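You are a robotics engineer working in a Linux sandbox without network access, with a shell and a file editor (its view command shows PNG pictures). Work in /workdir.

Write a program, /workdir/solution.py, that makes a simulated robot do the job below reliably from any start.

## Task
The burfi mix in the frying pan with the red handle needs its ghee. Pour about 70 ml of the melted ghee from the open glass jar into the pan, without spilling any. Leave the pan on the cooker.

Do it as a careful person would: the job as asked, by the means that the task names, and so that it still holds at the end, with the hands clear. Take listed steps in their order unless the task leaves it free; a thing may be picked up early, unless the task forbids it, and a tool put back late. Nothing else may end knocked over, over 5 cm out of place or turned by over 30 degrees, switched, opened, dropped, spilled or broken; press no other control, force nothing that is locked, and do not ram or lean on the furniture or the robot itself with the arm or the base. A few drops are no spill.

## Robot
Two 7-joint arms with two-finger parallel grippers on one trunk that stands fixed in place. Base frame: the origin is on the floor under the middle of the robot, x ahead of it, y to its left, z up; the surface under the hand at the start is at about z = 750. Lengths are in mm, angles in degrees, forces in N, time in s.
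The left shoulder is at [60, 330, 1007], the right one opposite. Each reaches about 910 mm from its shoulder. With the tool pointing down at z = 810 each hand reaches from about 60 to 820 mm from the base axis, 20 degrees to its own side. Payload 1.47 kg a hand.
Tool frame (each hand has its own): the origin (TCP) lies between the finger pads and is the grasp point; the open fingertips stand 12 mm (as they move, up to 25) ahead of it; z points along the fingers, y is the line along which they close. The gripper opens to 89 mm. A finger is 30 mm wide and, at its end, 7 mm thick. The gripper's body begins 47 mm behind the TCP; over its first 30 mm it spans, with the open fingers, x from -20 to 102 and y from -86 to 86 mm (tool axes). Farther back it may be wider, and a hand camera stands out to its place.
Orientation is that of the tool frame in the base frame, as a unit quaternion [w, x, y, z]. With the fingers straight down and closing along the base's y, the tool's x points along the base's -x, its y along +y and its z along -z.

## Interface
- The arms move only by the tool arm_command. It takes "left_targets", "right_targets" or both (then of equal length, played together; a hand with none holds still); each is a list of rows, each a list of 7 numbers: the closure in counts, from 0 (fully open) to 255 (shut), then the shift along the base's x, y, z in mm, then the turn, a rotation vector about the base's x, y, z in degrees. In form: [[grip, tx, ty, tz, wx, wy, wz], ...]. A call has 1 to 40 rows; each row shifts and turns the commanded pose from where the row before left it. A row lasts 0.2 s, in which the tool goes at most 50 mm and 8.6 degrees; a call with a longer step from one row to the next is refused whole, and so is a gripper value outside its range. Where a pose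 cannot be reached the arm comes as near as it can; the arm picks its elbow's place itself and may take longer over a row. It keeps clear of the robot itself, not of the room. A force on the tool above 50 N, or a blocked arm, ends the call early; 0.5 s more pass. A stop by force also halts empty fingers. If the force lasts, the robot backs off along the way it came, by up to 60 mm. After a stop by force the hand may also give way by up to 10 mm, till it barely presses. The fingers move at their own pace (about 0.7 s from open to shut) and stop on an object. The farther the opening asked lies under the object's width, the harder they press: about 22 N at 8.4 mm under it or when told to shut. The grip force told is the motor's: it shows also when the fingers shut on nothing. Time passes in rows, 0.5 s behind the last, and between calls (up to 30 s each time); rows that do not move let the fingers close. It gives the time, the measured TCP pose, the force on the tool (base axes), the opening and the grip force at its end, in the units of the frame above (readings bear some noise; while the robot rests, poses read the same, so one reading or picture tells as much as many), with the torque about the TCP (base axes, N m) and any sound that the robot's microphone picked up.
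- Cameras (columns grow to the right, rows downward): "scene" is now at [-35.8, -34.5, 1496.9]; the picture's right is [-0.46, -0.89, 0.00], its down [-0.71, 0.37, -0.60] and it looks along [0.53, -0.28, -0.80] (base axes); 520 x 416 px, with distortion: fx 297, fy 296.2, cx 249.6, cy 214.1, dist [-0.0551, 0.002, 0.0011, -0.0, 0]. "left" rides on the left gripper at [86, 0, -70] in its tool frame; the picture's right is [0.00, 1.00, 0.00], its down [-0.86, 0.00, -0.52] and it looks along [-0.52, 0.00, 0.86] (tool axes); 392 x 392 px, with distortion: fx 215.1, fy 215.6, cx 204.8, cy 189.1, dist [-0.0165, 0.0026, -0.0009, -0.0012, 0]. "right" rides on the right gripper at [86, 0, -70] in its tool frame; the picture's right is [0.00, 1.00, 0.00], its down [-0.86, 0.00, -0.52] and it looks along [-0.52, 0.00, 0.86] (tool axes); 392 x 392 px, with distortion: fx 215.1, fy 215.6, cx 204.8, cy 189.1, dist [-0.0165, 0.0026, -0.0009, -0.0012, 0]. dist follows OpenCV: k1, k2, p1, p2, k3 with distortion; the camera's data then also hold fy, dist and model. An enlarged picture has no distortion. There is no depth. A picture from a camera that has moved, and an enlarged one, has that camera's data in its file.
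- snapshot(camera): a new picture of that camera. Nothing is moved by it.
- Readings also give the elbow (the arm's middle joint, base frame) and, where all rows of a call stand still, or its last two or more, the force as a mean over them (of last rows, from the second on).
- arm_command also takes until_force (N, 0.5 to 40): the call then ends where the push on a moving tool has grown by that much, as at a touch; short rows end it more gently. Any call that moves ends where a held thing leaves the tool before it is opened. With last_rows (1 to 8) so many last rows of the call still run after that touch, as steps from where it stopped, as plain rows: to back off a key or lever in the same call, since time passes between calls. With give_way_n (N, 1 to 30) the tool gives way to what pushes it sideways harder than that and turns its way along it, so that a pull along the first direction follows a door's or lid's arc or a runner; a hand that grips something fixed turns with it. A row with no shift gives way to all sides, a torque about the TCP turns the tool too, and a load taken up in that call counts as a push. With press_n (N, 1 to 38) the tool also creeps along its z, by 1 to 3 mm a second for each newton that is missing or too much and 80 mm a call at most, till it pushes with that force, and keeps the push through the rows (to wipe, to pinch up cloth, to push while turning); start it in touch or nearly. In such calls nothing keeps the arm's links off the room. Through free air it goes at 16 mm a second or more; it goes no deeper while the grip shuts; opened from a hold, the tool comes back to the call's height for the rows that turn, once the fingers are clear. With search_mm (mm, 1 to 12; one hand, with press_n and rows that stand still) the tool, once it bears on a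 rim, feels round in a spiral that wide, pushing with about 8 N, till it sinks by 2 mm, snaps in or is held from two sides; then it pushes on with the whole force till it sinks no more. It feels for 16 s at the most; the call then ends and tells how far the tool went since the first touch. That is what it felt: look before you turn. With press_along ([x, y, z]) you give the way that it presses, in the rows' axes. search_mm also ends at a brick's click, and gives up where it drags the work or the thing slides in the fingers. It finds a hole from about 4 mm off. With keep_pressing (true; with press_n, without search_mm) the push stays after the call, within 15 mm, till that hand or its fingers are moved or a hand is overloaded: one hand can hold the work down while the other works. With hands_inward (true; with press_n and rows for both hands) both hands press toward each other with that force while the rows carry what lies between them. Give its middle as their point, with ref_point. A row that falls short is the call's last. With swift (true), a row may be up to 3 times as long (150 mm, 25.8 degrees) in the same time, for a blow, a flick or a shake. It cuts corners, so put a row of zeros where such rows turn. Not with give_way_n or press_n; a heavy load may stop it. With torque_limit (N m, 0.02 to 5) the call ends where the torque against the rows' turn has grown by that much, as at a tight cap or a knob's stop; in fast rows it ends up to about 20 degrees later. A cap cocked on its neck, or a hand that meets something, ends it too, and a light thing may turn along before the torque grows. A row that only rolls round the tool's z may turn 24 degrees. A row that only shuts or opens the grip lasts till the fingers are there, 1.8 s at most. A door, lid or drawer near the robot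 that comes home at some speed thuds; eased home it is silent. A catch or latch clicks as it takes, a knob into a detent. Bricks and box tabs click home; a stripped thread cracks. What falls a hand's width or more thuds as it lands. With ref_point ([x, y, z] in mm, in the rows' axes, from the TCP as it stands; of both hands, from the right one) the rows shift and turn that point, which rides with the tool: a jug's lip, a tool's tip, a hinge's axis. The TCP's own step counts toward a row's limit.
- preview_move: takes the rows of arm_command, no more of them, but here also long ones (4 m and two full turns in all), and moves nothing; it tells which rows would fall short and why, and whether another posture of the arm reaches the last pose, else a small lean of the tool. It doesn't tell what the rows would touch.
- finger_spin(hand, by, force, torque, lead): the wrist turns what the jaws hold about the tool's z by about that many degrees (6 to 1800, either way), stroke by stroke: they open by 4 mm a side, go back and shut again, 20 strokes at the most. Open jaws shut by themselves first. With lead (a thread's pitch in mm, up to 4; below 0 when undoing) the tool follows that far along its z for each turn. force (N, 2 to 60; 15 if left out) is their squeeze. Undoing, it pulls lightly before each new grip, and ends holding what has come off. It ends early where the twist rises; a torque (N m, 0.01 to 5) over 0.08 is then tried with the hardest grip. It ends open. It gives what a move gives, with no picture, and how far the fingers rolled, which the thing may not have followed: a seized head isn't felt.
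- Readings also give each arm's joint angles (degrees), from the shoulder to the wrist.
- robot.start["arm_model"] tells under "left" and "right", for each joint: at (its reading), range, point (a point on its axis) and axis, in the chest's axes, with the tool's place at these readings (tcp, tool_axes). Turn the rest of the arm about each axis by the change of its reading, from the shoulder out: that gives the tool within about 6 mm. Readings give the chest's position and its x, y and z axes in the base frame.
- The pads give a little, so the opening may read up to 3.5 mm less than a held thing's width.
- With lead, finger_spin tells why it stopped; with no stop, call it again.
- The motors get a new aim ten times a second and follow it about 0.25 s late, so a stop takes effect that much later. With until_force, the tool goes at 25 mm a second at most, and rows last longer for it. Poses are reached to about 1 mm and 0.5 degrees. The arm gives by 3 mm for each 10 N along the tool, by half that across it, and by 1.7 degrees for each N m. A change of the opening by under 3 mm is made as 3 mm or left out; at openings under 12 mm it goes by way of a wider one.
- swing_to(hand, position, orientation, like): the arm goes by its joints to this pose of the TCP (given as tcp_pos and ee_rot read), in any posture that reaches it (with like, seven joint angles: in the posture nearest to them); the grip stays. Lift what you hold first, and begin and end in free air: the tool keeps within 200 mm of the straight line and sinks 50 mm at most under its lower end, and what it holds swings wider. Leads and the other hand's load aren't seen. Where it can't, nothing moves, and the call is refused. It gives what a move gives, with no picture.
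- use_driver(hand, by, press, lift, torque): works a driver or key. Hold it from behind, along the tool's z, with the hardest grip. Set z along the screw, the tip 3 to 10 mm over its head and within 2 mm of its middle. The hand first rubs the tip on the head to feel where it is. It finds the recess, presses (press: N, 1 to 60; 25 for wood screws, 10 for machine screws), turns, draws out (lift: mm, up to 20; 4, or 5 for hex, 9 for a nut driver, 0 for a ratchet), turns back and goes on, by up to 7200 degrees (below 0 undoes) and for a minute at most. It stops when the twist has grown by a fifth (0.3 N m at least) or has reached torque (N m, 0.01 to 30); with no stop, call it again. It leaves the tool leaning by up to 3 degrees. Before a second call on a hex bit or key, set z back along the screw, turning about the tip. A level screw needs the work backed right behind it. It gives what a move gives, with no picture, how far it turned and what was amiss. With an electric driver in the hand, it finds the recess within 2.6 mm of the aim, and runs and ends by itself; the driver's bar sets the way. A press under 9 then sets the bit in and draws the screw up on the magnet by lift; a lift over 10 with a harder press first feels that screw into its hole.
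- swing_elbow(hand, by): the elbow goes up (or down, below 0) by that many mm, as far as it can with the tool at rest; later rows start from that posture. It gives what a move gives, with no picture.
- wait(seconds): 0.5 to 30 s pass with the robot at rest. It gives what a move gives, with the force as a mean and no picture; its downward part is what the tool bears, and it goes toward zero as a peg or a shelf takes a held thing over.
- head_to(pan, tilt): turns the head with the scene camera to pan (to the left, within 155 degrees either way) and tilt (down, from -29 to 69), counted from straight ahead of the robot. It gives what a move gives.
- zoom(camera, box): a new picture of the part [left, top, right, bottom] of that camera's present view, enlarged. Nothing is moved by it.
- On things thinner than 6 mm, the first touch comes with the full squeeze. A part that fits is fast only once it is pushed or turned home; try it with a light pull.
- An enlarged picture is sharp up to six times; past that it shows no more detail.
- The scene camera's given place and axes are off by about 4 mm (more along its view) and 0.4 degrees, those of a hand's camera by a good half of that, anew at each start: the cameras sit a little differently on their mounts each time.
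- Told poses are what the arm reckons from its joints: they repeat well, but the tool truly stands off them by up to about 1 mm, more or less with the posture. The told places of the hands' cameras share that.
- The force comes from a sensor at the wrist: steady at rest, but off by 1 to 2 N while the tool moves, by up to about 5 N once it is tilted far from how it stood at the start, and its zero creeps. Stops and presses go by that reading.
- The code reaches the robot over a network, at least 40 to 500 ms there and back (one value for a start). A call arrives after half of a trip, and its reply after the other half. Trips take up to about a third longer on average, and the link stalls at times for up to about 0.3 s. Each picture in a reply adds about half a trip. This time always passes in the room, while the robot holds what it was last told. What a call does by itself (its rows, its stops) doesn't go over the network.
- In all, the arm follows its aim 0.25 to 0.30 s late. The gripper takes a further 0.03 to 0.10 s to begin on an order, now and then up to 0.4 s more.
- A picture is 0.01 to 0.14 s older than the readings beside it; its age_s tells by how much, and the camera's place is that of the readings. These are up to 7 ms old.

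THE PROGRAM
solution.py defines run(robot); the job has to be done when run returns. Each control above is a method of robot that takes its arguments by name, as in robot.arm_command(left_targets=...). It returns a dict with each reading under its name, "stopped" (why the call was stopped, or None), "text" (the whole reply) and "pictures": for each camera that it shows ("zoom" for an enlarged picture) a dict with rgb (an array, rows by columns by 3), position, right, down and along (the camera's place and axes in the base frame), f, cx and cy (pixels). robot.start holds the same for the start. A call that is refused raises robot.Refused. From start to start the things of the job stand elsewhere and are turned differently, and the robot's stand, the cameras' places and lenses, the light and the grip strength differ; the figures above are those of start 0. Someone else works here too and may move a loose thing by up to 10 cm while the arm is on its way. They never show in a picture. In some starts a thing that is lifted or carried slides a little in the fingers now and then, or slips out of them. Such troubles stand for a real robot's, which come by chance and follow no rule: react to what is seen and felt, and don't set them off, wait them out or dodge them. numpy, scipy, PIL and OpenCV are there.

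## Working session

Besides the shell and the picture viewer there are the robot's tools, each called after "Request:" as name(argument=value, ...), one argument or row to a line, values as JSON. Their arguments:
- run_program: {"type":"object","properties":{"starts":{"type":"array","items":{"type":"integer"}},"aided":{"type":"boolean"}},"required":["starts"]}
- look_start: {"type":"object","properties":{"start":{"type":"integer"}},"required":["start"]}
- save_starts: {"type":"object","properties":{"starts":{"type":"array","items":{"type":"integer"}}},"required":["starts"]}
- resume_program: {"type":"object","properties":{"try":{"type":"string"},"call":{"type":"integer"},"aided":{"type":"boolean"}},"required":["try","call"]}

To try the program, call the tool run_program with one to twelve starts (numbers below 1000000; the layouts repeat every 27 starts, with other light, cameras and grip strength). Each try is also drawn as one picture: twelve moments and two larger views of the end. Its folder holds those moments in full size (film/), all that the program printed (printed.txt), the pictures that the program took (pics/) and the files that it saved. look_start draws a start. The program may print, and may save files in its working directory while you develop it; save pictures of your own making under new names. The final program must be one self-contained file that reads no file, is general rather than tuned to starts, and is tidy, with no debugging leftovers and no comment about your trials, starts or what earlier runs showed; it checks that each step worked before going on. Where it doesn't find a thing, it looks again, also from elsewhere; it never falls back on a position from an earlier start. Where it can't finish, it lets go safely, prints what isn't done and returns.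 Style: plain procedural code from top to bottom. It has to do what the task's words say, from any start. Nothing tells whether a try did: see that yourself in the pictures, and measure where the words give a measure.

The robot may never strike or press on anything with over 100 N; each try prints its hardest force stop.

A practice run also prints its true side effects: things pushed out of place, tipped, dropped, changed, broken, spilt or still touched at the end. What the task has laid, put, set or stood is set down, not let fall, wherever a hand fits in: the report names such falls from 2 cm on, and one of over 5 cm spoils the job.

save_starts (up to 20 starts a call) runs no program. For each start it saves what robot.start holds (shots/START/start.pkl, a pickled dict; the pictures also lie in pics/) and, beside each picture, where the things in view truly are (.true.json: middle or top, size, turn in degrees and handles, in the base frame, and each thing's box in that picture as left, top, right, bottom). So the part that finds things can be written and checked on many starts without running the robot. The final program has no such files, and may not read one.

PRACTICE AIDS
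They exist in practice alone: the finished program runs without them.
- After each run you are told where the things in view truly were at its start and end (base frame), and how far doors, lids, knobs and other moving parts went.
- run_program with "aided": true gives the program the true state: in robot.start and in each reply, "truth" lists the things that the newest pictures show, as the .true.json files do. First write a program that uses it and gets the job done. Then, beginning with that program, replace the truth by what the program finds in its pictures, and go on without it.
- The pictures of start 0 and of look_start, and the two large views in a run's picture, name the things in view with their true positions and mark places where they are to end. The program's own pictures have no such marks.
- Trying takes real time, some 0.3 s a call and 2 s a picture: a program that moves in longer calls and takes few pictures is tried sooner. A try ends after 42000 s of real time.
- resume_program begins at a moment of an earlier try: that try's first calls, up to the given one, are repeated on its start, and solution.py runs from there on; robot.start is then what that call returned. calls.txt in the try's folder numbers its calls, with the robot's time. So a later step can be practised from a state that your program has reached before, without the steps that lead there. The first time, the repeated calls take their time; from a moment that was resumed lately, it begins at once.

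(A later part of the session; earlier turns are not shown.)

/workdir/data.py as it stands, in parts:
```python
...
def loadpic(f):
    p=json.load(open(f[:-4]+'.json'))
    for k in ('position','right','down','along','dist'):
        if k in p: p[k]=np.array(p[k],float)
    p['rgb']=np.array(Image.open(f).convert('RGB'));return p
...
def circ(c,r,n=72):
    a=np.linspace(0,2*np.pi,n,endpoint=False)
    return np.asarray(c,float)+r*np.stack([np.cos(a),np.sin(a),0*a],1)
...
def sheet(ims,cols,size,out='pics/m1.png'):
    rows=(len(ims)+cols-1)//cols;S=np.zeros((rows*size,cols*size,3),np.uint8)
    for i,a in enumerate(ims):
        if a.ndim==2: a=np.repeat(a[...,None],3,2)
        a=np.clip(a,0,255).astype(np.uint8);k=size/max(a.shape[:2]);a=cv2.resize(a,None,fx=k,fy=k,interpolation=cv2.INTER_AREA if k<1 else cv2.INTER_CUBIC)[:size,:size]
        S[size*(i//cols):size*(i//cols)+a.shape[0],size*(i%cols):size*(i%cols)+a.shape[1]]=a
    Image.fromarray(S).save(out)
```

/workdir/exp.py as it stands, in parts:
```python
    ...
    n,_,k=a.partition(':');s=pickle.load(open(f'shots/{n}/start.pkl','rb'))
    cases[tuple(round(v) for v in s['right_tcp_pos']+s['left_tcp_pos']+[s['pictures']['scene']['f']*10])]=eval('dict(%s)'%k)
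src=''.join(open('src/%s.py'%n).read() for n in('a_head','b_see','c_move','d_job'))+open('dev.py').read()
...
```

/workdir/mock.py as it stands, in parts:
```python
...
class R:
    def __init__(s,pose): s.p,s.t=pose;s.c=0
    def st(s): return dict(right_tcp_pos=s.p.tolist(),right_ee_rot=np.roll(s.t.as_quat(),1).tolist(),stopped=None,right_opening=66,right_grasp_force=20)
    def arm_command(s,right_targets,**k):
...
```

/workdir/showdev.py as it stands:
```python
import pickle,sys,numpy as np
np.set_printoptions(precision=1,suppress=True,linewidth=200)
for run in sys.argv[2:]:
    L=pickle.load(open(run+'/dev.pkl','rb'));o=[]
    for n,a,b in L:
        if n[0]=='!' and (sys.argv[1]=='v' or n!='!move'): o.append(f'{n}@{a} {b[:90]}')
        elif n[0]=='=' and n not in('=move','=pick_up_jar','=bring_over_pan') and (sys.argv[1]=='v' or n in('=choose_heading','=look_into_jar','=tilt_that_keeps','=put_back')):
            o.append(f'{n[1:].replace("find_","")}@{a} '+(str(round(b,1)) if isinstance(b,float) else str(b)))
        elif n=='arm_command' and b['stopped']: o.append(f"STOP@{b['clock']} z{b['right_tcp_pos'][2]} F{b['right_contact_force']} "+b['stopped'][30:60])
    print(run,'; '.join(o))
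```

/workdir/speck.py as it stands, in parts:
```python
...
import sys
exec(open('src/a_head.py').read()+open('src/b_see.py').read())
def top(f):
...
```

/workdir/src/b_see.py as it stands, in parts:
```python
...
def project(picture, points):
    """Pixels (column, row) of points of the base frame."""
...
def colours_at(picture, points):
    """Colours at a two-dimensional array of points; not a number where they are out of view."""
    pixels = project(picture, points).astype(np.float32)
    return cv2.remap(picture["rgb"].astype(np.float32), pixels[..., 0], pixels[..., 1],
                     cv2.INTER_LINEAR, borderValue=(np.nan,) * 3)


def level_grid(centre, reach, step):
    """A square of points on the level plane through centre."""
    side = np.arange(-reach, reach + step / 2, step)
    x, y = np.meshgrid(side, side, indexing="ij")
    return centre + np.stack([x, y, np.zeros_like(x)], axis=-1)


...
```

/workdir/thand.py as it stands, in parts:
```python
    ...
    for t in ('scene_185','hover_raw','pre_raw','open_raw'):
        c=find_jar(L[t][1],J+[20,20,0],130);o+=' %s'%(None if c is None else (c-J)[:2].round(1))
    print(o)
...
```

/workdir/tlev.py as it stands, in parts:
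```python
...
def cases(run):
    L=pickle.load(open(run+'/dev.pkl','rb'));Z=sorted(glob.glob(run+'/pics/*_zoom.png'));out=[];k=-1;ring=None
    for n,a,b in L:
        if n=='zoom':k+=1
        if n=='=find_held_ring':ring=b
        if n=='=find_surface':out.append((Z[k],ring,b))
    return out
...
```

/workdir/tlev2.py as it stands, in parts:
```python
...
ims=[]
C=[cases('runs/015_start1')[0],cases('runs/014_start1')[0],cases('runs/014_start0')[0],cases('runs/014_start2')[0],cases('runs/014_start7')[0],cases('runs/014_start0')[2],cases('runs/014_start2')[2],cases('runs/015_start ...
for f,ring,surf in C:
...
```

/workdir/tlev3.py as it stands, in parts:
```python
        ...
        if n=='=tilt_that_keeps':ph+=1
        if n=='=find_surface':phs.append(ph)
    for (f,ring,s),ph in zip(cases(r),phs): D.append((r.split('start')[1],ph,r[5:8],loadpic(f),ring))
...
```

Request:
run_program(
  starts=[2,29,7,1],
  aided=true,
)

```text
start 2: the program ran to its end; ended at 111 s after 102 calls; force stops 0; side effects: spilled 1 ml, and the words allow no drop; picture: runs/017_start2/film.png
truly, at the start (base frame, mm): ghee jar middle [310.0, 24.0, 799.0], turned -52.0 degrees; frying pan middle [593.0, -197.0, 854.0], turned -62.0 degrees; plus key middle [365.0, -98.0, 811.0], slid to -0.0 (shut 0.0, open 0.0); heat key middle [365.0, -302.0, 811.0], slid to -0.0 (shut 0.0, open 0.0); minus key middle [365.0, -75.0, 811.0], slid to -0.0 (shut 0.0, open 0.0); ghee jar lid middle [320.0, 160.0, 757.0], turned 90.0 degrees; power key middle [365.0, -325.0, 811.0], slid to -0.0 (shut 0.0, open 0.0); wooden paddle middle [432.0, 263.0, 755.0], turned 90.0 degrees; mixer jar lid middle [328.0, 275.0, 769.0], turned 90.0 degrees; speed knob middle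 [334.0, 377.0, 800.0], turned to 0.0 degrees (shut 0.0, open 120.0); induction cooker middle [532.0, -200.0, 781.0], turned 90.0 degrees; burfi portion middle [517.0, 299.0, 771.0]; white plate middle [599.0, 105.0, 760.0], turned 90.0 degrees; mixer grinder middle [384.0, 463.0, 816.0], turned -30.0 degrees; wooden board middle [575.0, 325.0, 756.0], turned 93.0 degrees; burfi portion middle [573.0, 358.0, 772.0]
truly, at the end (base frame, mm): ghee jar middle [310.0, 23.0, 799.0], turned -53.0 degrees; frying pan middle [593.0, -197.0, 854.0], turned -62.0 degrees; minus key middle [365.0, -75.0, 811.0], slid to -0.0 (shut 0.0, open 0.0); ghee jar lid middle [320.0, 160.0, 757.0], turned 90.0 degrees; plus key middle [365.0, -98.0, 811.0], slid to -0.0 (shut 0.0, open 0.0); mixer jar lid middle [328.0, 275.0, 769.0], turned 90.0 degrees; wooden paddle middle [432.0, 263.0, 755.0], turned 90.0 degrees; mixer grinder middle [384.0, 463.0, 816.0], turned -30.0 degrees; speed knob middle [334.0, 377.0, 800.0], turned to 0.0 degrees (shut 0.0, open 120.0); heat key middle [365.0, -302.0, 811.0], slid to -0.0 (shut 0.0, open 0.0); white plate middle [599.0, 105.0, 760.0], turned 90.0 degrees; induction cooker middle [532.0, -200.0, 781.0], turned 90.0 degrees; burfi portion middle [517.0, 299.0, 771.0]
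truly, parts that move: plus key slides from 0 (shut) to 0 (open) mm: -0 at the start, -0 to -0 on the way, -0 at the end; heat key slides from 0 (shut) to 0 (open) mm: -0 at the start, -0 to -0 on the way, -0 at the end; minus key slides from 0 (shut) to 0 (open) mm: -0 at the start, -0 to -0 on the way, -0 at the end; power key slides from 0 (shut) to 0 (open) mm: -0 at the start, -0 to -0 on the way, -0 at the end; speed knob turns from 0 (shut) to 120 (open) degrees: 0 at the start, 0 to 0 on the way, 0 at the end
{'WATCH': 20, 'LIP_CLEARANCE': 5, 'FOOT_CLEARANCE': -4}
Not done: the dose is not poured for certain; watched.

start 29: the program ran to its end; ended at 86 s after 102 calls; force stops 0; side effects: none; picture: runs/017_start29/film.png
truly, at the start (base frame, mm): ghee jar middle [310.0, 24.0, 799.0], turned -52.0 degrees; frying pan middle [593.0, -197.0, 854.0], turned -62.0 degrees; heat key middle [365.0, -302.0, 811.0], slid to -0.0 (shut 0.0, open 0.0); power key middle [365.0, -325.0, 811.0], slid to -0.0 (shut 0.0, open 0.0); plus key middle [365.0, -98.0, 811.0], slid to -0.0 (shut 0.0, open 0.0); minus key middle [365.0, -75.0, 811.0], slid to -0.0 (shut 0.0, open 0.0); ghee jar lid middle [320.0, 160.0, 757.0], turned 90.0 degrees; induction cooker middle [532.0, -200.0, 781.0], turned 90.0 degrees; wooden paddle middle [432.0, 263.0, 755.0], turned 90.0 degrees; mixer jar lid middle [328.0, 275.0, 769.0], turned 90.0 degrees
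truly, at the end (base frame, mm): ghee jar middle [316.0, 21.0, 799.0], turned -55.0 degrees; frying pan middle [593.0, -197.0, 854.0], turned -62.0 degrees; minus key middle [365.0, -75.0, 811.0], slid to -0.0 (shut 0.0, open 0.0); plus key middle [365.0, -98.0, 811.0], slid to -0.0 (shut 0.0, open 0.0); ghee jar lid middle [320.0, 160.0, 757.0], turned 90.0 degrees; mixer jar lid middle [328.0, 275.0, 769.0], turned 90.0 degrees; wooden paddle middle [432.0, 263.0, 755.0], turned 90.0 degrees; mixer grinder middle [384.0, 463.0, 816.0], turned -30.0 degrees; induction cooker middle [532.0, -200.0, 781.0], turned 90.0 degrees; speed knob middle [334.0, 377.0, 800.0], turned to 0.0 degrees (shut 0.0, open 120.0); white plate middle [599.0, 105.0, 760.0], turned 90.0 degrees; burfi portion middle [517.0, 299.0, 771.0]
truly, parts that move: heat key slides from 0 (shut) to 0 (open) mm: -0 at the start, -0 to -0 on the way, -0 at the end; power key slides from 0 (shut) to 0 (open) mm: -0 at the start, -0 to -0 on the way, -0 at the end; plus key slides from 0 (shut) to 0 (open) mm: -0 at the start, -0 to -0 on the way, -0 at the end; minus key slides from 0 (shut) to 0 (open) mm: -0 at the start, -0 to -0 on the way, -0 at the end; speed knob turns from 0 (shut) to 120 (open) degrees: 0 at the start, 0 to 0 on the way, 0 at the end
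{'WATCH': 20}
Not done: the dose is not poured for certain; watched.

start 7: the program ran to its end; ended at 120 s after 102 calls; force stops 0; side effects: none; picture: runs/017_start7/film.png
truly, at the start (base frame, mm): ghee jar middle [257.0, 103.0, 799.0], turned 169.0 degrees; frying pan middle [521.0, -142.0, 854.0], turned 142.0 degrees; heat key middle [315.0, -252.0, 811.0], slid to -0.0 (shut 0.0, open 0.0); power key middle [315.0, -275.0, 811.0], slid to -0.0 (shut 0.0, open 0.0); minus key middle [315.0, -25.0, 811.0], slid to -0.0 (shut 0.0, open 0.0); plus key middle [315.0, -48.0, 811.0], slid to -0.0 (shut 0.0, open 0.0); induction cooker middle [482.0, -150.0, 781.0], turned 90.0 degrees; ghee jar lid middle [270.0, 210.0, 757.0], turned 90.0 degrees; wooden paddle middle [382.0, 313.0, 755.0], turned 90.0 degrees; white plate middle [549.0, 155.0, 760.0], turned 90.0 degrees; mixer jar lid middle [278.0, 325.0, 769.0], turned 90.0 degrees; burfi portion middle [467.0, 349.0, 771.0]
truly, at the end (base frame, mm): ghee jar middle [259.0, 104.0, 799.0], turned 169.0 degrees; frying pan middle [521.0, -142.0, 854.0], turned 142.0 degrees; minus key middle [315.0, -25.0, 811.0], slid to -0.0 (shut 0.0, open 0.0); ghee jar lid middle [270.0, 210.0, 757.0], turned 90.0 degrees; plus key middle [315.0, -48.0, 811.0], slid to -0.0 (shut 0.0, open 0.0); mixer jar lid middle [278.0, 325.0, 769.0], turned 90.0 degrees; wooden paddle middle [382.0, 313.0, 755.0], turned 90.0 degrees; mixer grinder middle [334.0, 513.0, 816.0], turned -30.0 degrees; speed knob middle [284.0, 427.0, 800.0], turned to 0.0 degrees (shut 0.0, open 120.0); white plate middle [549.0, 155.0, 760.0], turned 90.0 degrees; burfi portion middle [467.0, 349.0, 771.0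]; induction cooker middle [482.0, -150.0, 781.0], turned 90.0 degrees; burfi portion middle [523.0, 408.0, 772.0]
truly, parts that move: heat key slides from 0 (shut) to 0 (open) mm: -0 at the start, -0 to -0 on the way, -0 at the end; power key slides from 0 (shut) to 0 (open) mm: -0 at the start, -0 to -0 on the way, -0 at the end; minus key slides from 0 (shut) to 0 (open) mm: -0 at the start, -0 to -0 on the way, -0 at the end; plus key slides from 0 (shut) to 0 (open) mm: -0 at the start, -0 to -0 on the way, -0 at the end; speed knob turns from 0 (shut) to 120 (open) degrees: 0 at the start, 0 to 0 on the way, 0 at the end
{'WATCH': 20}
Not done: the dose is not poured for certain; watched.

start 1: the program ran to its end; ended at 96 s after 102 calls; force stops 0; side effects: none; picture: runs/017_start1/film.png
truly, at the start (base frame, mm): ghee jar middle [357.0, 80.0, 799.0], turned 87.0 degrees; frying pan middle [580.0, -208.0, 854.0], turned -108.0 degrees; ghee jar lid middle [320.0, 160.0, 757.0], turned 90.0 degrees; minus key middle [365.0, -75.0, 811.0], slid to -0.0 (shut 0.0, open 0.0); plus key middle [365.0, -98.0, 811.0], slid to -0.0 (shut 0.0, open 0.0); heat key middle [365.0, -302.0, 811.0], slid to -0.0 (shut 0.0, open 0.0); power key middle [365.0, -325.0, 811.0], slid to -0.0 (shut 0.0, open 0.0); wooden paddle middle [432.0, 263.0, 755.0], turned 90.0 degrees; mixer jar lid middle [328.0, 275.0, 769.0], turned 90.0 degrees; speed knob middle [334.0, 377.0, 800.0], turned to 0.0 degrees (shut 0.0, open 120.0); burfi portion middle [517.0, 299.0, 771.0]; induction cooker middle [532.0, -200.0, 781.0], turned 90.0 degrees; white plate middle [599.0, 105.0, 760.0], turned 90.0 degrees
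truly, at the end (base frame, mm): ghee jar middle [356.0, 80.0, 799.0], turned 87.0 degrees; frying pan middle [580.0, -208.0, 854.0], turned -108.0 degrees; ghee jar lid middle [320.0, 160.0, 757.0], turned 90.0 degrees; minus key middle [365.0, -75.0, 811.0], slid to -0.0 (shut 0.0, open 0.0); plus key middle [365.0, -98.0, 811.0], slid to -0.0 (shut 0.0, open 0.0); mixer jar lid middle [328.0, 275.0, 769.0], turned 90.0 degrees; wooden paddle middle [432.0, 263.0, 755.0], turned 90.0 degrees; speed knob middle [334.0, 377.0, 800.0], turned to 0.0 degrees (shut 0.0, open 120.0); burfi portion middle [517.0, 299.0, 771.0]; mixer grinder middle [384.0, 463.0, 816.0], turned -30.0 degrees; white plate middle [599.0, 105.0, 760.0], turned 90.0 degrees; induction cooker middle [532.0, -200.0, 781.0], turned 90.0 degrees; wooden board middle [575.0, 325.0, 756.0], turned 93.0 degrees; burfi portion middle [573.0, 358.0, 772.0]; burfi portion middle [628.0, 309.0, 771.0]
truly, parts that move: minus key slides from 0 (shut) to 0 (open) mm: -0 at the start, -0 to -0 on the way, -0 at the end; plus key slides from 0 (shut) to 0 (open) mm: -0 at the start, -0 to -0 on the way, -0 at the end; heat key slides from 0 (shut) to 0 (open) mm: -0 at the start, -0 to -0 on the way, -0 at the end; power key slides from 0 (shut) to 0 (open) mm: -0 at the start, -0 to -0 on the way, -0 at the end; speed knob turns from 0 (shut) to 120 (open) degrees: 0 at the start, 0 to 0 on the way, 0 at the end
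{'WATCH': 20}
Not done: the dose is not poured for certain; watched.
```

```bash
cd /workdir; python3 showdev.py s runs/017_start* | cut -c1-420; cat > watch.py <<'E'
from data import *
import sys
exec(open('src/a_head.py').read()+open('src/b_see.py').read())
ims=[];idx=eval(sys.argv[1]);size=int(sys.argv[2])
for r in sys.argv[3:]:
    pan,P=pickle.load(open(f'runs/{r}/w.pkl','rb'));g=level_grid(np.r_[pan[:2],824],112,0.6)
    for i in idx:
        t,p=P[i];a=np.ascontiguousarray(np.nan_to_num(colours_at(p,g))[::-1,::-1]).astype(np.uint8)
        cv2.putText(a,'%.0f'%t,(5,30),0,1,(255,0,0),2);ims.append(a)
sheet(ims,len(idx) if len(idx)<7 else (len(idx)+1)//2,size)
E
python3 watch.py "[0,2,5,9,19]" 300 017_start2 017_start29 017_start7 017_start1
```

```text
runs/017_start1 choose_heading@8.8 -10; look_into_jar@30.8 98.6; look_into_jar@32.3 99.1; look_into_jar@34.0 99.3; tilt_that_keeps@34.0 73.5; tilt_that_keeps@34.0 89.3; !tip_and_return@82.4 watched; STOP@89.6 z805.1 F[0.1, 1.5, -0.3]  the force on the tool changed; put_back@95.3 None
runs/017_start2 choose_heading@10.2 -20; look_into_jar@34.6 92.2; look_into_jar@36.6 92.4; look_into_jar@38.8 91.5; tilt_that_keeps@38.8 74.9; tilt_that_keeps@38.8 92.0; !tip_and_return@97.2 watched; STOP@104.4 z805.8 F[3.2, -0.6, 2.6]  the force on the tool changed; put_back@110.3 None
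runs/017_start29 choose_heading@8.7 -10; look_into_jar@29.6 104.0; look_into_jar@30.8 101.9; look_into_jar@32.3 101.9; tilt_that_keeps@32.3 72.8; tilt_that_keeps@32.3 88.3; !tip_and_return@74.7 watched; STOP@80.8 z823.5 F[-1.1, -0.1, 0.1]  the force on the tool changed; put_back@85.7 None
runs/017_start7 choose_heading@9.9 0; look_into_jar@36.6 91.4; look_into_jar@38.8 91.0; look_into_jar@41.2 93.5; tilt_that_keeps@41.2 74.9; tilt_that_keeps@41.2 92.1; !tip_and_return@105.5 watched; STOP@113.4 z806.0 F[-0.1, -0.2, -0.3]  the force on the tool changed; put_back@119.6 None
```

View /workdir/pics/m1.png

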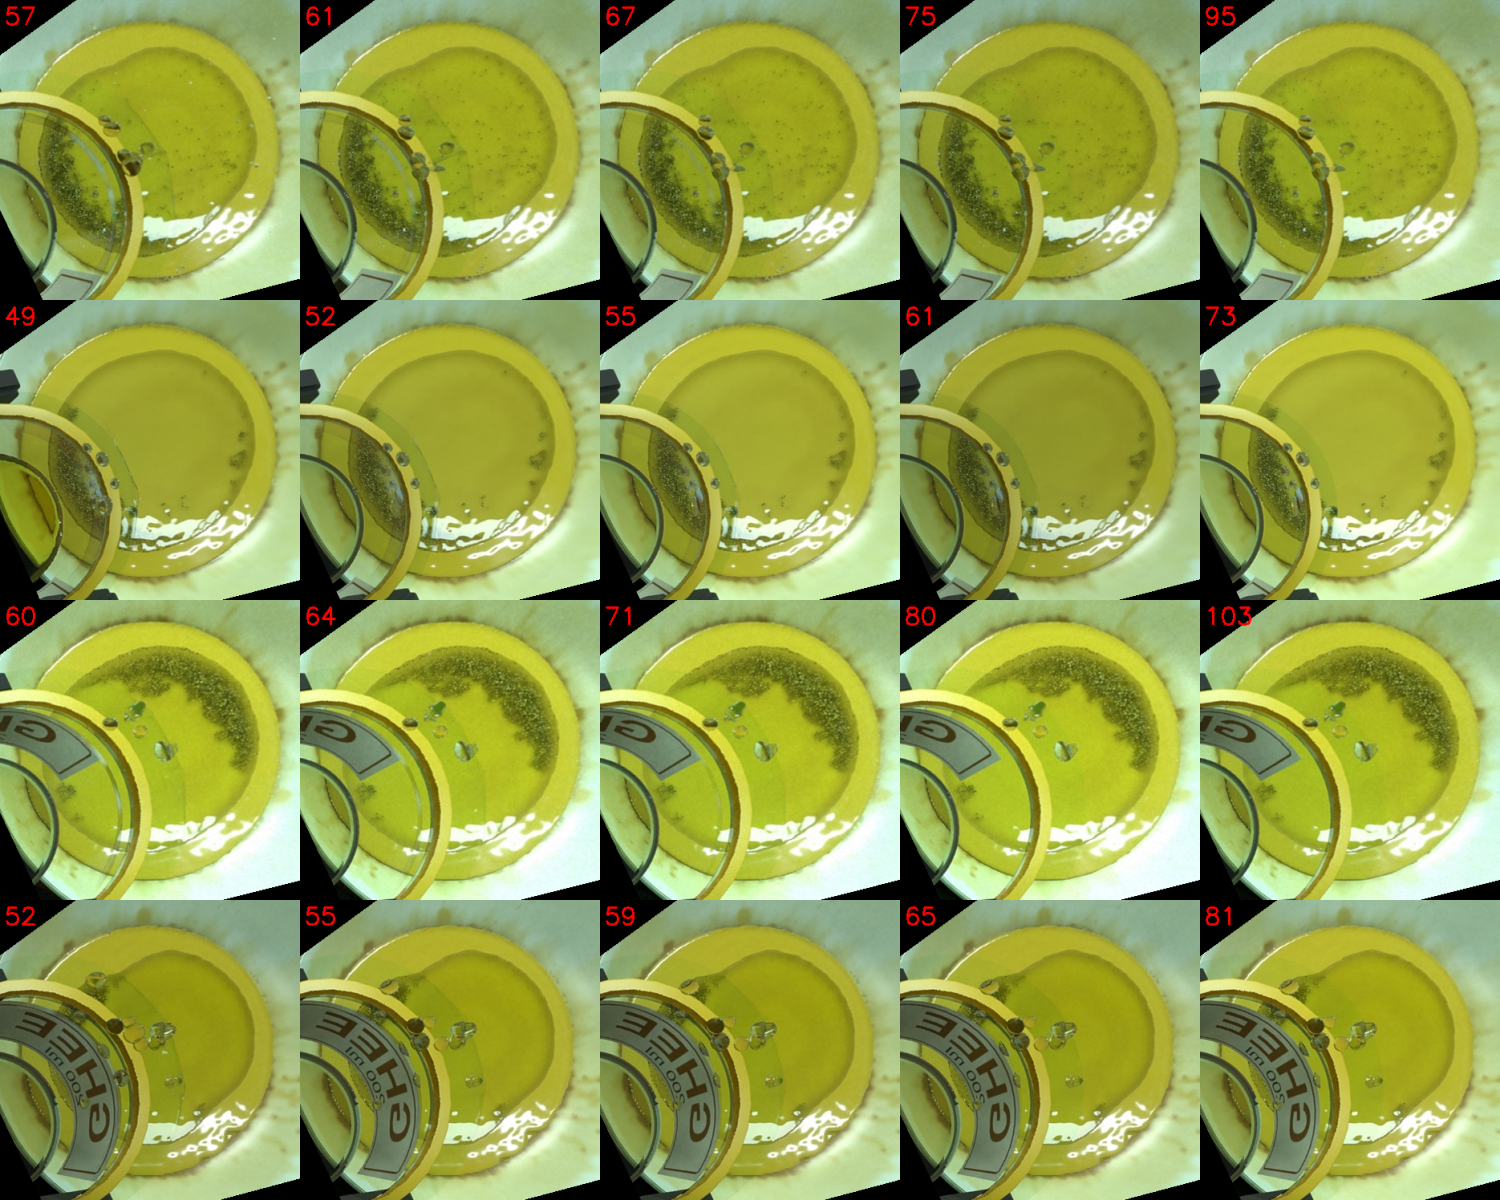

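```bash
cd /workdir && python3 - <<'E'
from data import *
ims=[]
for r in ('016_start2','016_start29','015_start7','016_start7','014_start2','014_start1','014_start7','016_start34'):
    R=sorted(glob.glob(f'runs/{r}/pics/*_right.png'))
    a=np.ascontiguousarray(np.array(Image.open(R[-2]).convert('RGB'))[140:392,80:332]);cv2.putText(a,r,(2,12),0,.45,(255,0,0),1);ims.append(a)
sheet(ims,4,390)
E
```

```text
(no output)
```

View /workdir/pics/m1.png

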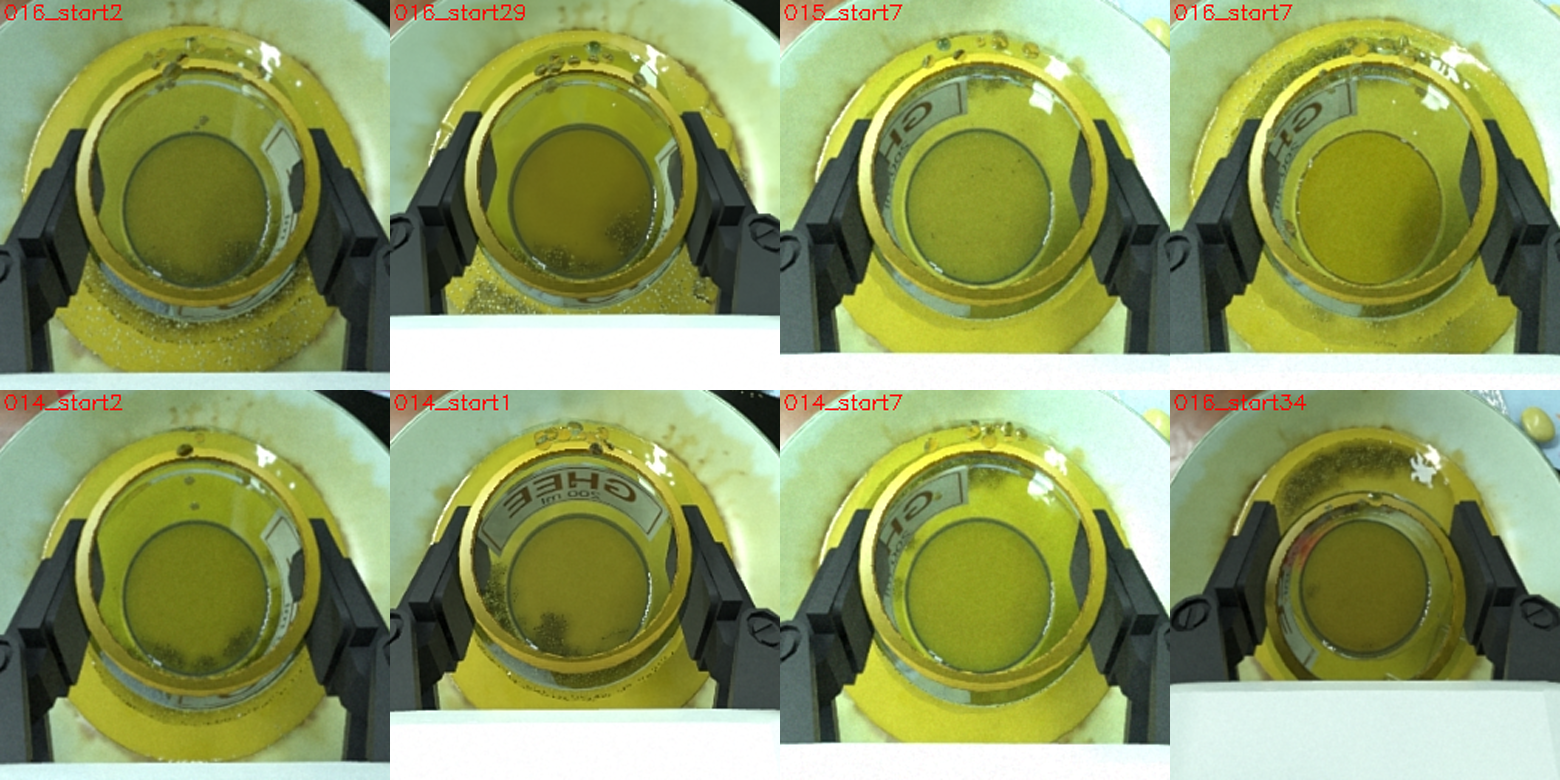

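```bash
cd /workdir && cat > slide.py <<'E'
from data import *
import sys
from scipy.spatial.transform import Rotation as Ro
np.set_printoptions(precision=1,suppress=True,linewidth=200)
for r in sys.argv[1:]:
    L=pickle.load(open(f'runs/{r}/dev.pkl','rb'));o=[];last=None
    for n,a,b in L:
        if isinstance(b,dict) and 'right_tcp_pos' in b:
            st=b;p=np.array(b['right_tcp_pos']);R=Ro.from_quat(np.roll(b['right_ee_rot'],-1))
            pitch=np.degrees(np.arcsin(-R.apply([0,0,1])[2]))
            if b['right_opening']<80 and '-v' not in r: o.append(f"{b['clock']:.0f}s z{p[2]:.0f} o{b['right_opening']} g{b['right_grasp_force']:.0f}")
            if b['stopped'] and 'left the tool' in b['stopped']: o.append('['+b['stopped']+' '+b['text'][-160:].replace('\n',' ')+']')
        if n=='=find_held_ring' and b is not None:
            ring=b;q=R.inv().apply(b-p);c,s=np.cos(np.radians(31)),np.sin(np.radians(31));o.append('RING fwd%.1f side%.1f up%.1f'%(q[2]*c+q[0]*s,q[1],q[0]*c-q[2]*s))
        if n=='=find_surface' and b is not None:
            d=ring-b;f=R.apply([0,0,1]);f[2]=0;f/=np.linalg.norm(f);o.append('LEAN %.1f/%.1f d%.1f'%(np.degrees(d@f/d[2]),np.degrees(d@np.cross([0,0,1],f)/d[2]),d[2]))
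        if n=='=find_jar':o.append('jar'+str(b[:2] if b is not None else b))
    print(r,'; '.join(o),'\n')
E
python3 slide.py 016_start34 016_start29 017_start29
```

```text
016_start34 jar[259.2 109.7]; jar[261.7 102.6]; jar[259.4 102.7]; jar[262.3 102.8]; 30s z806 o66.1 g25; RING fwd6.8 side1.5 up20.9; 33s z925 o0.0 g20; [stopped in row 7 (right hand): the held thing left the tool; the commanded pose is now the measured one 0001], [0.0, 0.0001, 1.0]] head pan, tilt: [-12.3, 51.2] stopped in row 7 (right hand): the held thing left the tool; the commanded pose is now the measured one]; 34s z925 o0.0 g20; jar[257.   96.5]; jar[254.8  96.6]; jar[257.6  96.3]; 50s z806 o66.1 g24; RING fwd7.0 side1.3 up20.6; 53s z977 o65.2 g23; 55s z977 o65.2 g23; 58s z982 o65.2 g23; 60s z932 o65.2 g23; 61s z933 o65.2 g22; RING fwd2.9 side-1.0 up14.8; LEAN -4.2/0.0 d49.7; 63s z938 o65.2 g23; RING fwd2.4 side-0.8 up14.3; LEAN -0.1/-0.0 d49.1; 65s z939 o65.2 g23; RING fwd2.8 side-0.4 up14.3; LEAN -0.7/-0.1 d49.2; 70s z931 o65.2 g23; 78s z920 o65.2 g22; 81s z939 o65.2 g23; RING fwd-1.9 side-0.4 up6.7; LEAN -6.2/-0.3 d68.4; 83s z939 o65.2 g22; 87s z845 o65.2 g23; 89s z823 o65.2 g23; jar[261.   93.5] 

016_start29 jar[316.2  31.8]; jar[313.  23.]; jar[312.2  22.9]; jar[312.5  22.7]; 23s z806 o65.5 g22; RING fwd6.3 side1.1 up26.5; 25s z888 o4.3 g3; [stopped in row 5 (right hand): the held thing left the tool; the commanded pose is now the measured one 1.0, 0.0], [0.0, 0.0, 1.0]] head pan, tilt: [-9.3, 57.8] stopped in row 5 (right hand): the held thing left the tool; the commanded pose is now the measured one]; 26s z887 o0.0 g18; jar[313.5  22.6]; jar[312.9  22.4]; jar[313.1  22.2]; 39s z806 o65.2 g22; RING fwd4.7 side1.3 up26.6; 41s z929 o0.0 g17; [stopped in row 7 (right hand): the held thing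 left the tool; the commanded pose is now the measured one 1.0, 0.0], [0.0, 0.0, 1.0]] head pan, tilt: [-9.3, 57.8] stopped in row 7 (right hand): the held thing left the tool; the commanded pose is now the measured one]; 42s z929 o0.0 g17; jar[322.3  21.2]; jar[321.7  20.9]; jar[322.2  20.8]; 55s z806 o66.0 g22; RING fwd5.6 side1.1 up25.6; 58s z976 o66.0 g22; 58s z976 o66.0 g22; 61s z977 o66.0 g22; 63s z910 o65.2 g21; 64s z911 o65.2 g21; RING fwd5.3 side1.0 up23.7; LEAN -2.1/-0.2 d46.9; 65s z912 o65.2 g21; RING fwd5.7 side0.3 up24.0; LEAN -2.4/-0.0 d46.8; 66s z911 o65.2 g21; RING fwd6.0 side0.2 up24.6; LEAN -2.1/-0.2 d46.9; 71s z913 o65.2 g21; 76s z896 o65.2 g20; 79s z911 o65.2 g20; RING fwd5.5 side0.4 up24.2; LEAN -1.9/-0.1 d66.2; 80s z911 o65.2 g21; 84s z832 o65.2 g21; 87s z808 o65.2 g20; jar[323.4  20.1] 

017_start29 jar[316.2  31.7]; jar[312.8  22.6]; jar[312.   22.8]; jar[312.3  22.6]; 21s z806 o65.5 g22; RING fwd6.0 side0.8 up25.9; 24s z976 o65.5 g22; 25s z976 o65.5 g22; 28s z977 o65.5 g22; 29s z928 o65.5 g22; 30s z927 o65.5 g21; RING fwd7.5 side0.4 up25.8; LEAN -0.5/-0.2 d45.9; 31s z927 o65.5 g22; RING fwd7.2 side0.3 up26.0; LEAN -0.9/-0.2 d46.6; 32s z928 o65.5 g22; RING fwd7.4 side0.2 up25.1; LEAN -0.8/-0.5 d46.6; 37s z931 o65.5 g22; 44s z922 o65.5 g22; 47s z928 o65.2 g21; 49s z977 o65.2 g22; 50s z977 o65.2 g22; 52s z977 o65.2 g22; 53s z977 o65.2 g22; 54s z977 o65.2 g22; 55s z977 o65.2 g21; 57s z977 o65.2 g21; 58s z977 o65.2 g21; 59s z977 o65.2 g21; 61s z977 o65.2 g22; 62s z977 o65.2 g21; 63s z977 o65.2 g21; 64s z977 o65.2 g21; 66s z977 o65.2 g22; 67s z977 o65.2 g21; 68s z977 o65.2 g21; 70s z977 o65.2 g21; 71s z977 o65.2 g21; 72s z977 o65.2 g21; 73s z977 o65.2 g22; 75s z977 o65.2 g22; 76s z977 o65.2 g21; 79s z831 o65.2 g21; 81s z824 o65.2 g21; jar[319.1  19.6]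 
```

```bash
cd /workdir && cat > showfit.py <<'E'
from data import *
import sys
exec(open('src/a_head.py').read()+open('src/b_see.py').read())
ims=[]
for a in sys.argv[1:]:
    r,_,sel=a.partition(':');L=pickle.load(open(f'runs/{r}/dev.pkl','rb'));Z=sorted(glob.glob(f'runs/{r}/pics/*_zoom.png'));k=-1;out=[]
    for n,t,b in L:
        if n=='zoom':k+=1
        if n=='=find_held_ring':out.append([Z[k],b,None,t])
        if n=='=find_surface':out[-1][2]=b
    for f,ring,surf,t in ([out[int(i)] for i in sel.split(',')] if sel else out):
        p=loadpic(f);im=np.ascontiguousarray(p['rgb'])
        for c,R,col in((ring,28.85,(255,0,0)),(surf,31.5,(0,0,255))):
            if c is not None:
                for u in project(p,circ(c,R,48)): cv2.circle(im,tuple(int(round(v)) for v in u),1,col,-1)
        cv2.putText(im,f'{r} {t}',(2,14),0,.5,(255,0,0),1);ims.append(im)
sheet(ims,4,392)
E
python3 showfit.py 016_start34:0,2,3,5; python3 slide.py 013_start0 014_start* 2>/dev/null | tr ';' '\n' | grep -c LEAN; for r in runs/01[3-7]_*; do echo -n "${r#runs/} "; python3 slide.py ${r#runs/} | tr ';' '\n' | grep -E "RING|LEAN" | sed -E 's/ RING fwd([-0-9.]+) side[-0-9.]+ up/R\1,/; s/ LEAN /L/; s/\/.*//' | tr '\n' ' '; echo; done
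```

```text
3
013_start0 R6.7,25.3 R8.0,24.6 L-1.1 R8.0,25.0 L-1.0 R8.1,25.0 L-1.2 
014_start0 R6.4,24.6 R7.5,24.4 L-1.0 R7.7,23.8 L-1.4 R6.7,24.2 L-0.2 
014_start1 R6.2,25.7 R7.6,25.9 L-0.4 R7.4,26.0 L0.4 R8.3,25.4 L-0.6 
014_start2 R3.9,29.0 R3.3,28.7 L-0.8 R3.3,28.8 L-0.3 R3.5,28.3 L-0.3 
014_start7 R3.7,29.9 R2.7,30.1 L-0.7 R2.1,29.2 L-0.7 R2.0,29.0 L-0.0 
015_start0 R6.5,25.5 R7.6,25.1 L-1.4 R7.8,25.5 L-0.7 R7.4,25.1 L-0.3 
015_start1 R6.2,25.7 R7.9,26.1 L-0.0 R8.2,26.0 L0.6 R7.8,26.0 L0.1 R7.3,25.6 L1.2 R7.2,25.8 L0.6 R7.5,25.4 L0.0 R7.7,25.2 L0.5 
015_start2 R3.4,29.2 R2.8,29.1 L-0.8 R2.9,28.7 L-0.8 R3.1,29.1 L-0.4 
015_start7 R2.8,30.4 R1.6,30.0 L-0.5 R1.6,30.2 L-0.6 R1.7,29.5 L-0.2 
016_start0 R6.7,24.2 R7.9,24.3 L-1.2 R7.7,23.9 L-1.1 R8.1,24.0 L-1.5 R8.1,23.9 L-0.5 
016_start2 R3.7,28.9 R3.3,28.8 L-0.5 R3.3,28.7 L-1.0 R3.1,28.8 L-0.5 R2.9,27.9 L0.0 
016_start29 R6.3,26.5 R4.7,26.6 R5.6,25.6 R5.3,23.7 L-2.1 R5.7,24.0 L-2.4 R6.0,24.6 L-2.1 R5.5,24.2 L-1.9 
016_start34 R6.8,20.9 R7.0,20.6 R2.9,14.8 L-4.2 R2.4,14.3 L-0.1 R2.8,14.3 L-0.7 R-1.9,6.7 L-6.2 
016_start7 R2.9,30.3 R1.7,30.2 L-0.9 R1.9,29.4 L-0.7 R1.3,30.0 L-0.6 R1.6,29.8 L-0.2 
017_start1 R6.5,26.8 R8.4,26.9 L0.3 R8.4,26.5 L0.3 R8.1,27.2 L0.9 
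017_start2 R3.5,29.2 R2.7,28.9 L-0.4 R2.8,29.4 L-0.4 R3.3,29.3 L-0.8 
017_start29 R6.0,25.9 R7.5,25.8 L-0.5 R7.2,26.0 L-0.9 R7.4,25.1 L-0.8 
017_start7 R3.4,30.1 R2.3,29.6 L-0.8 R2.1,29.4 L-1.0 R2.1,29.9 L-0.8 
```

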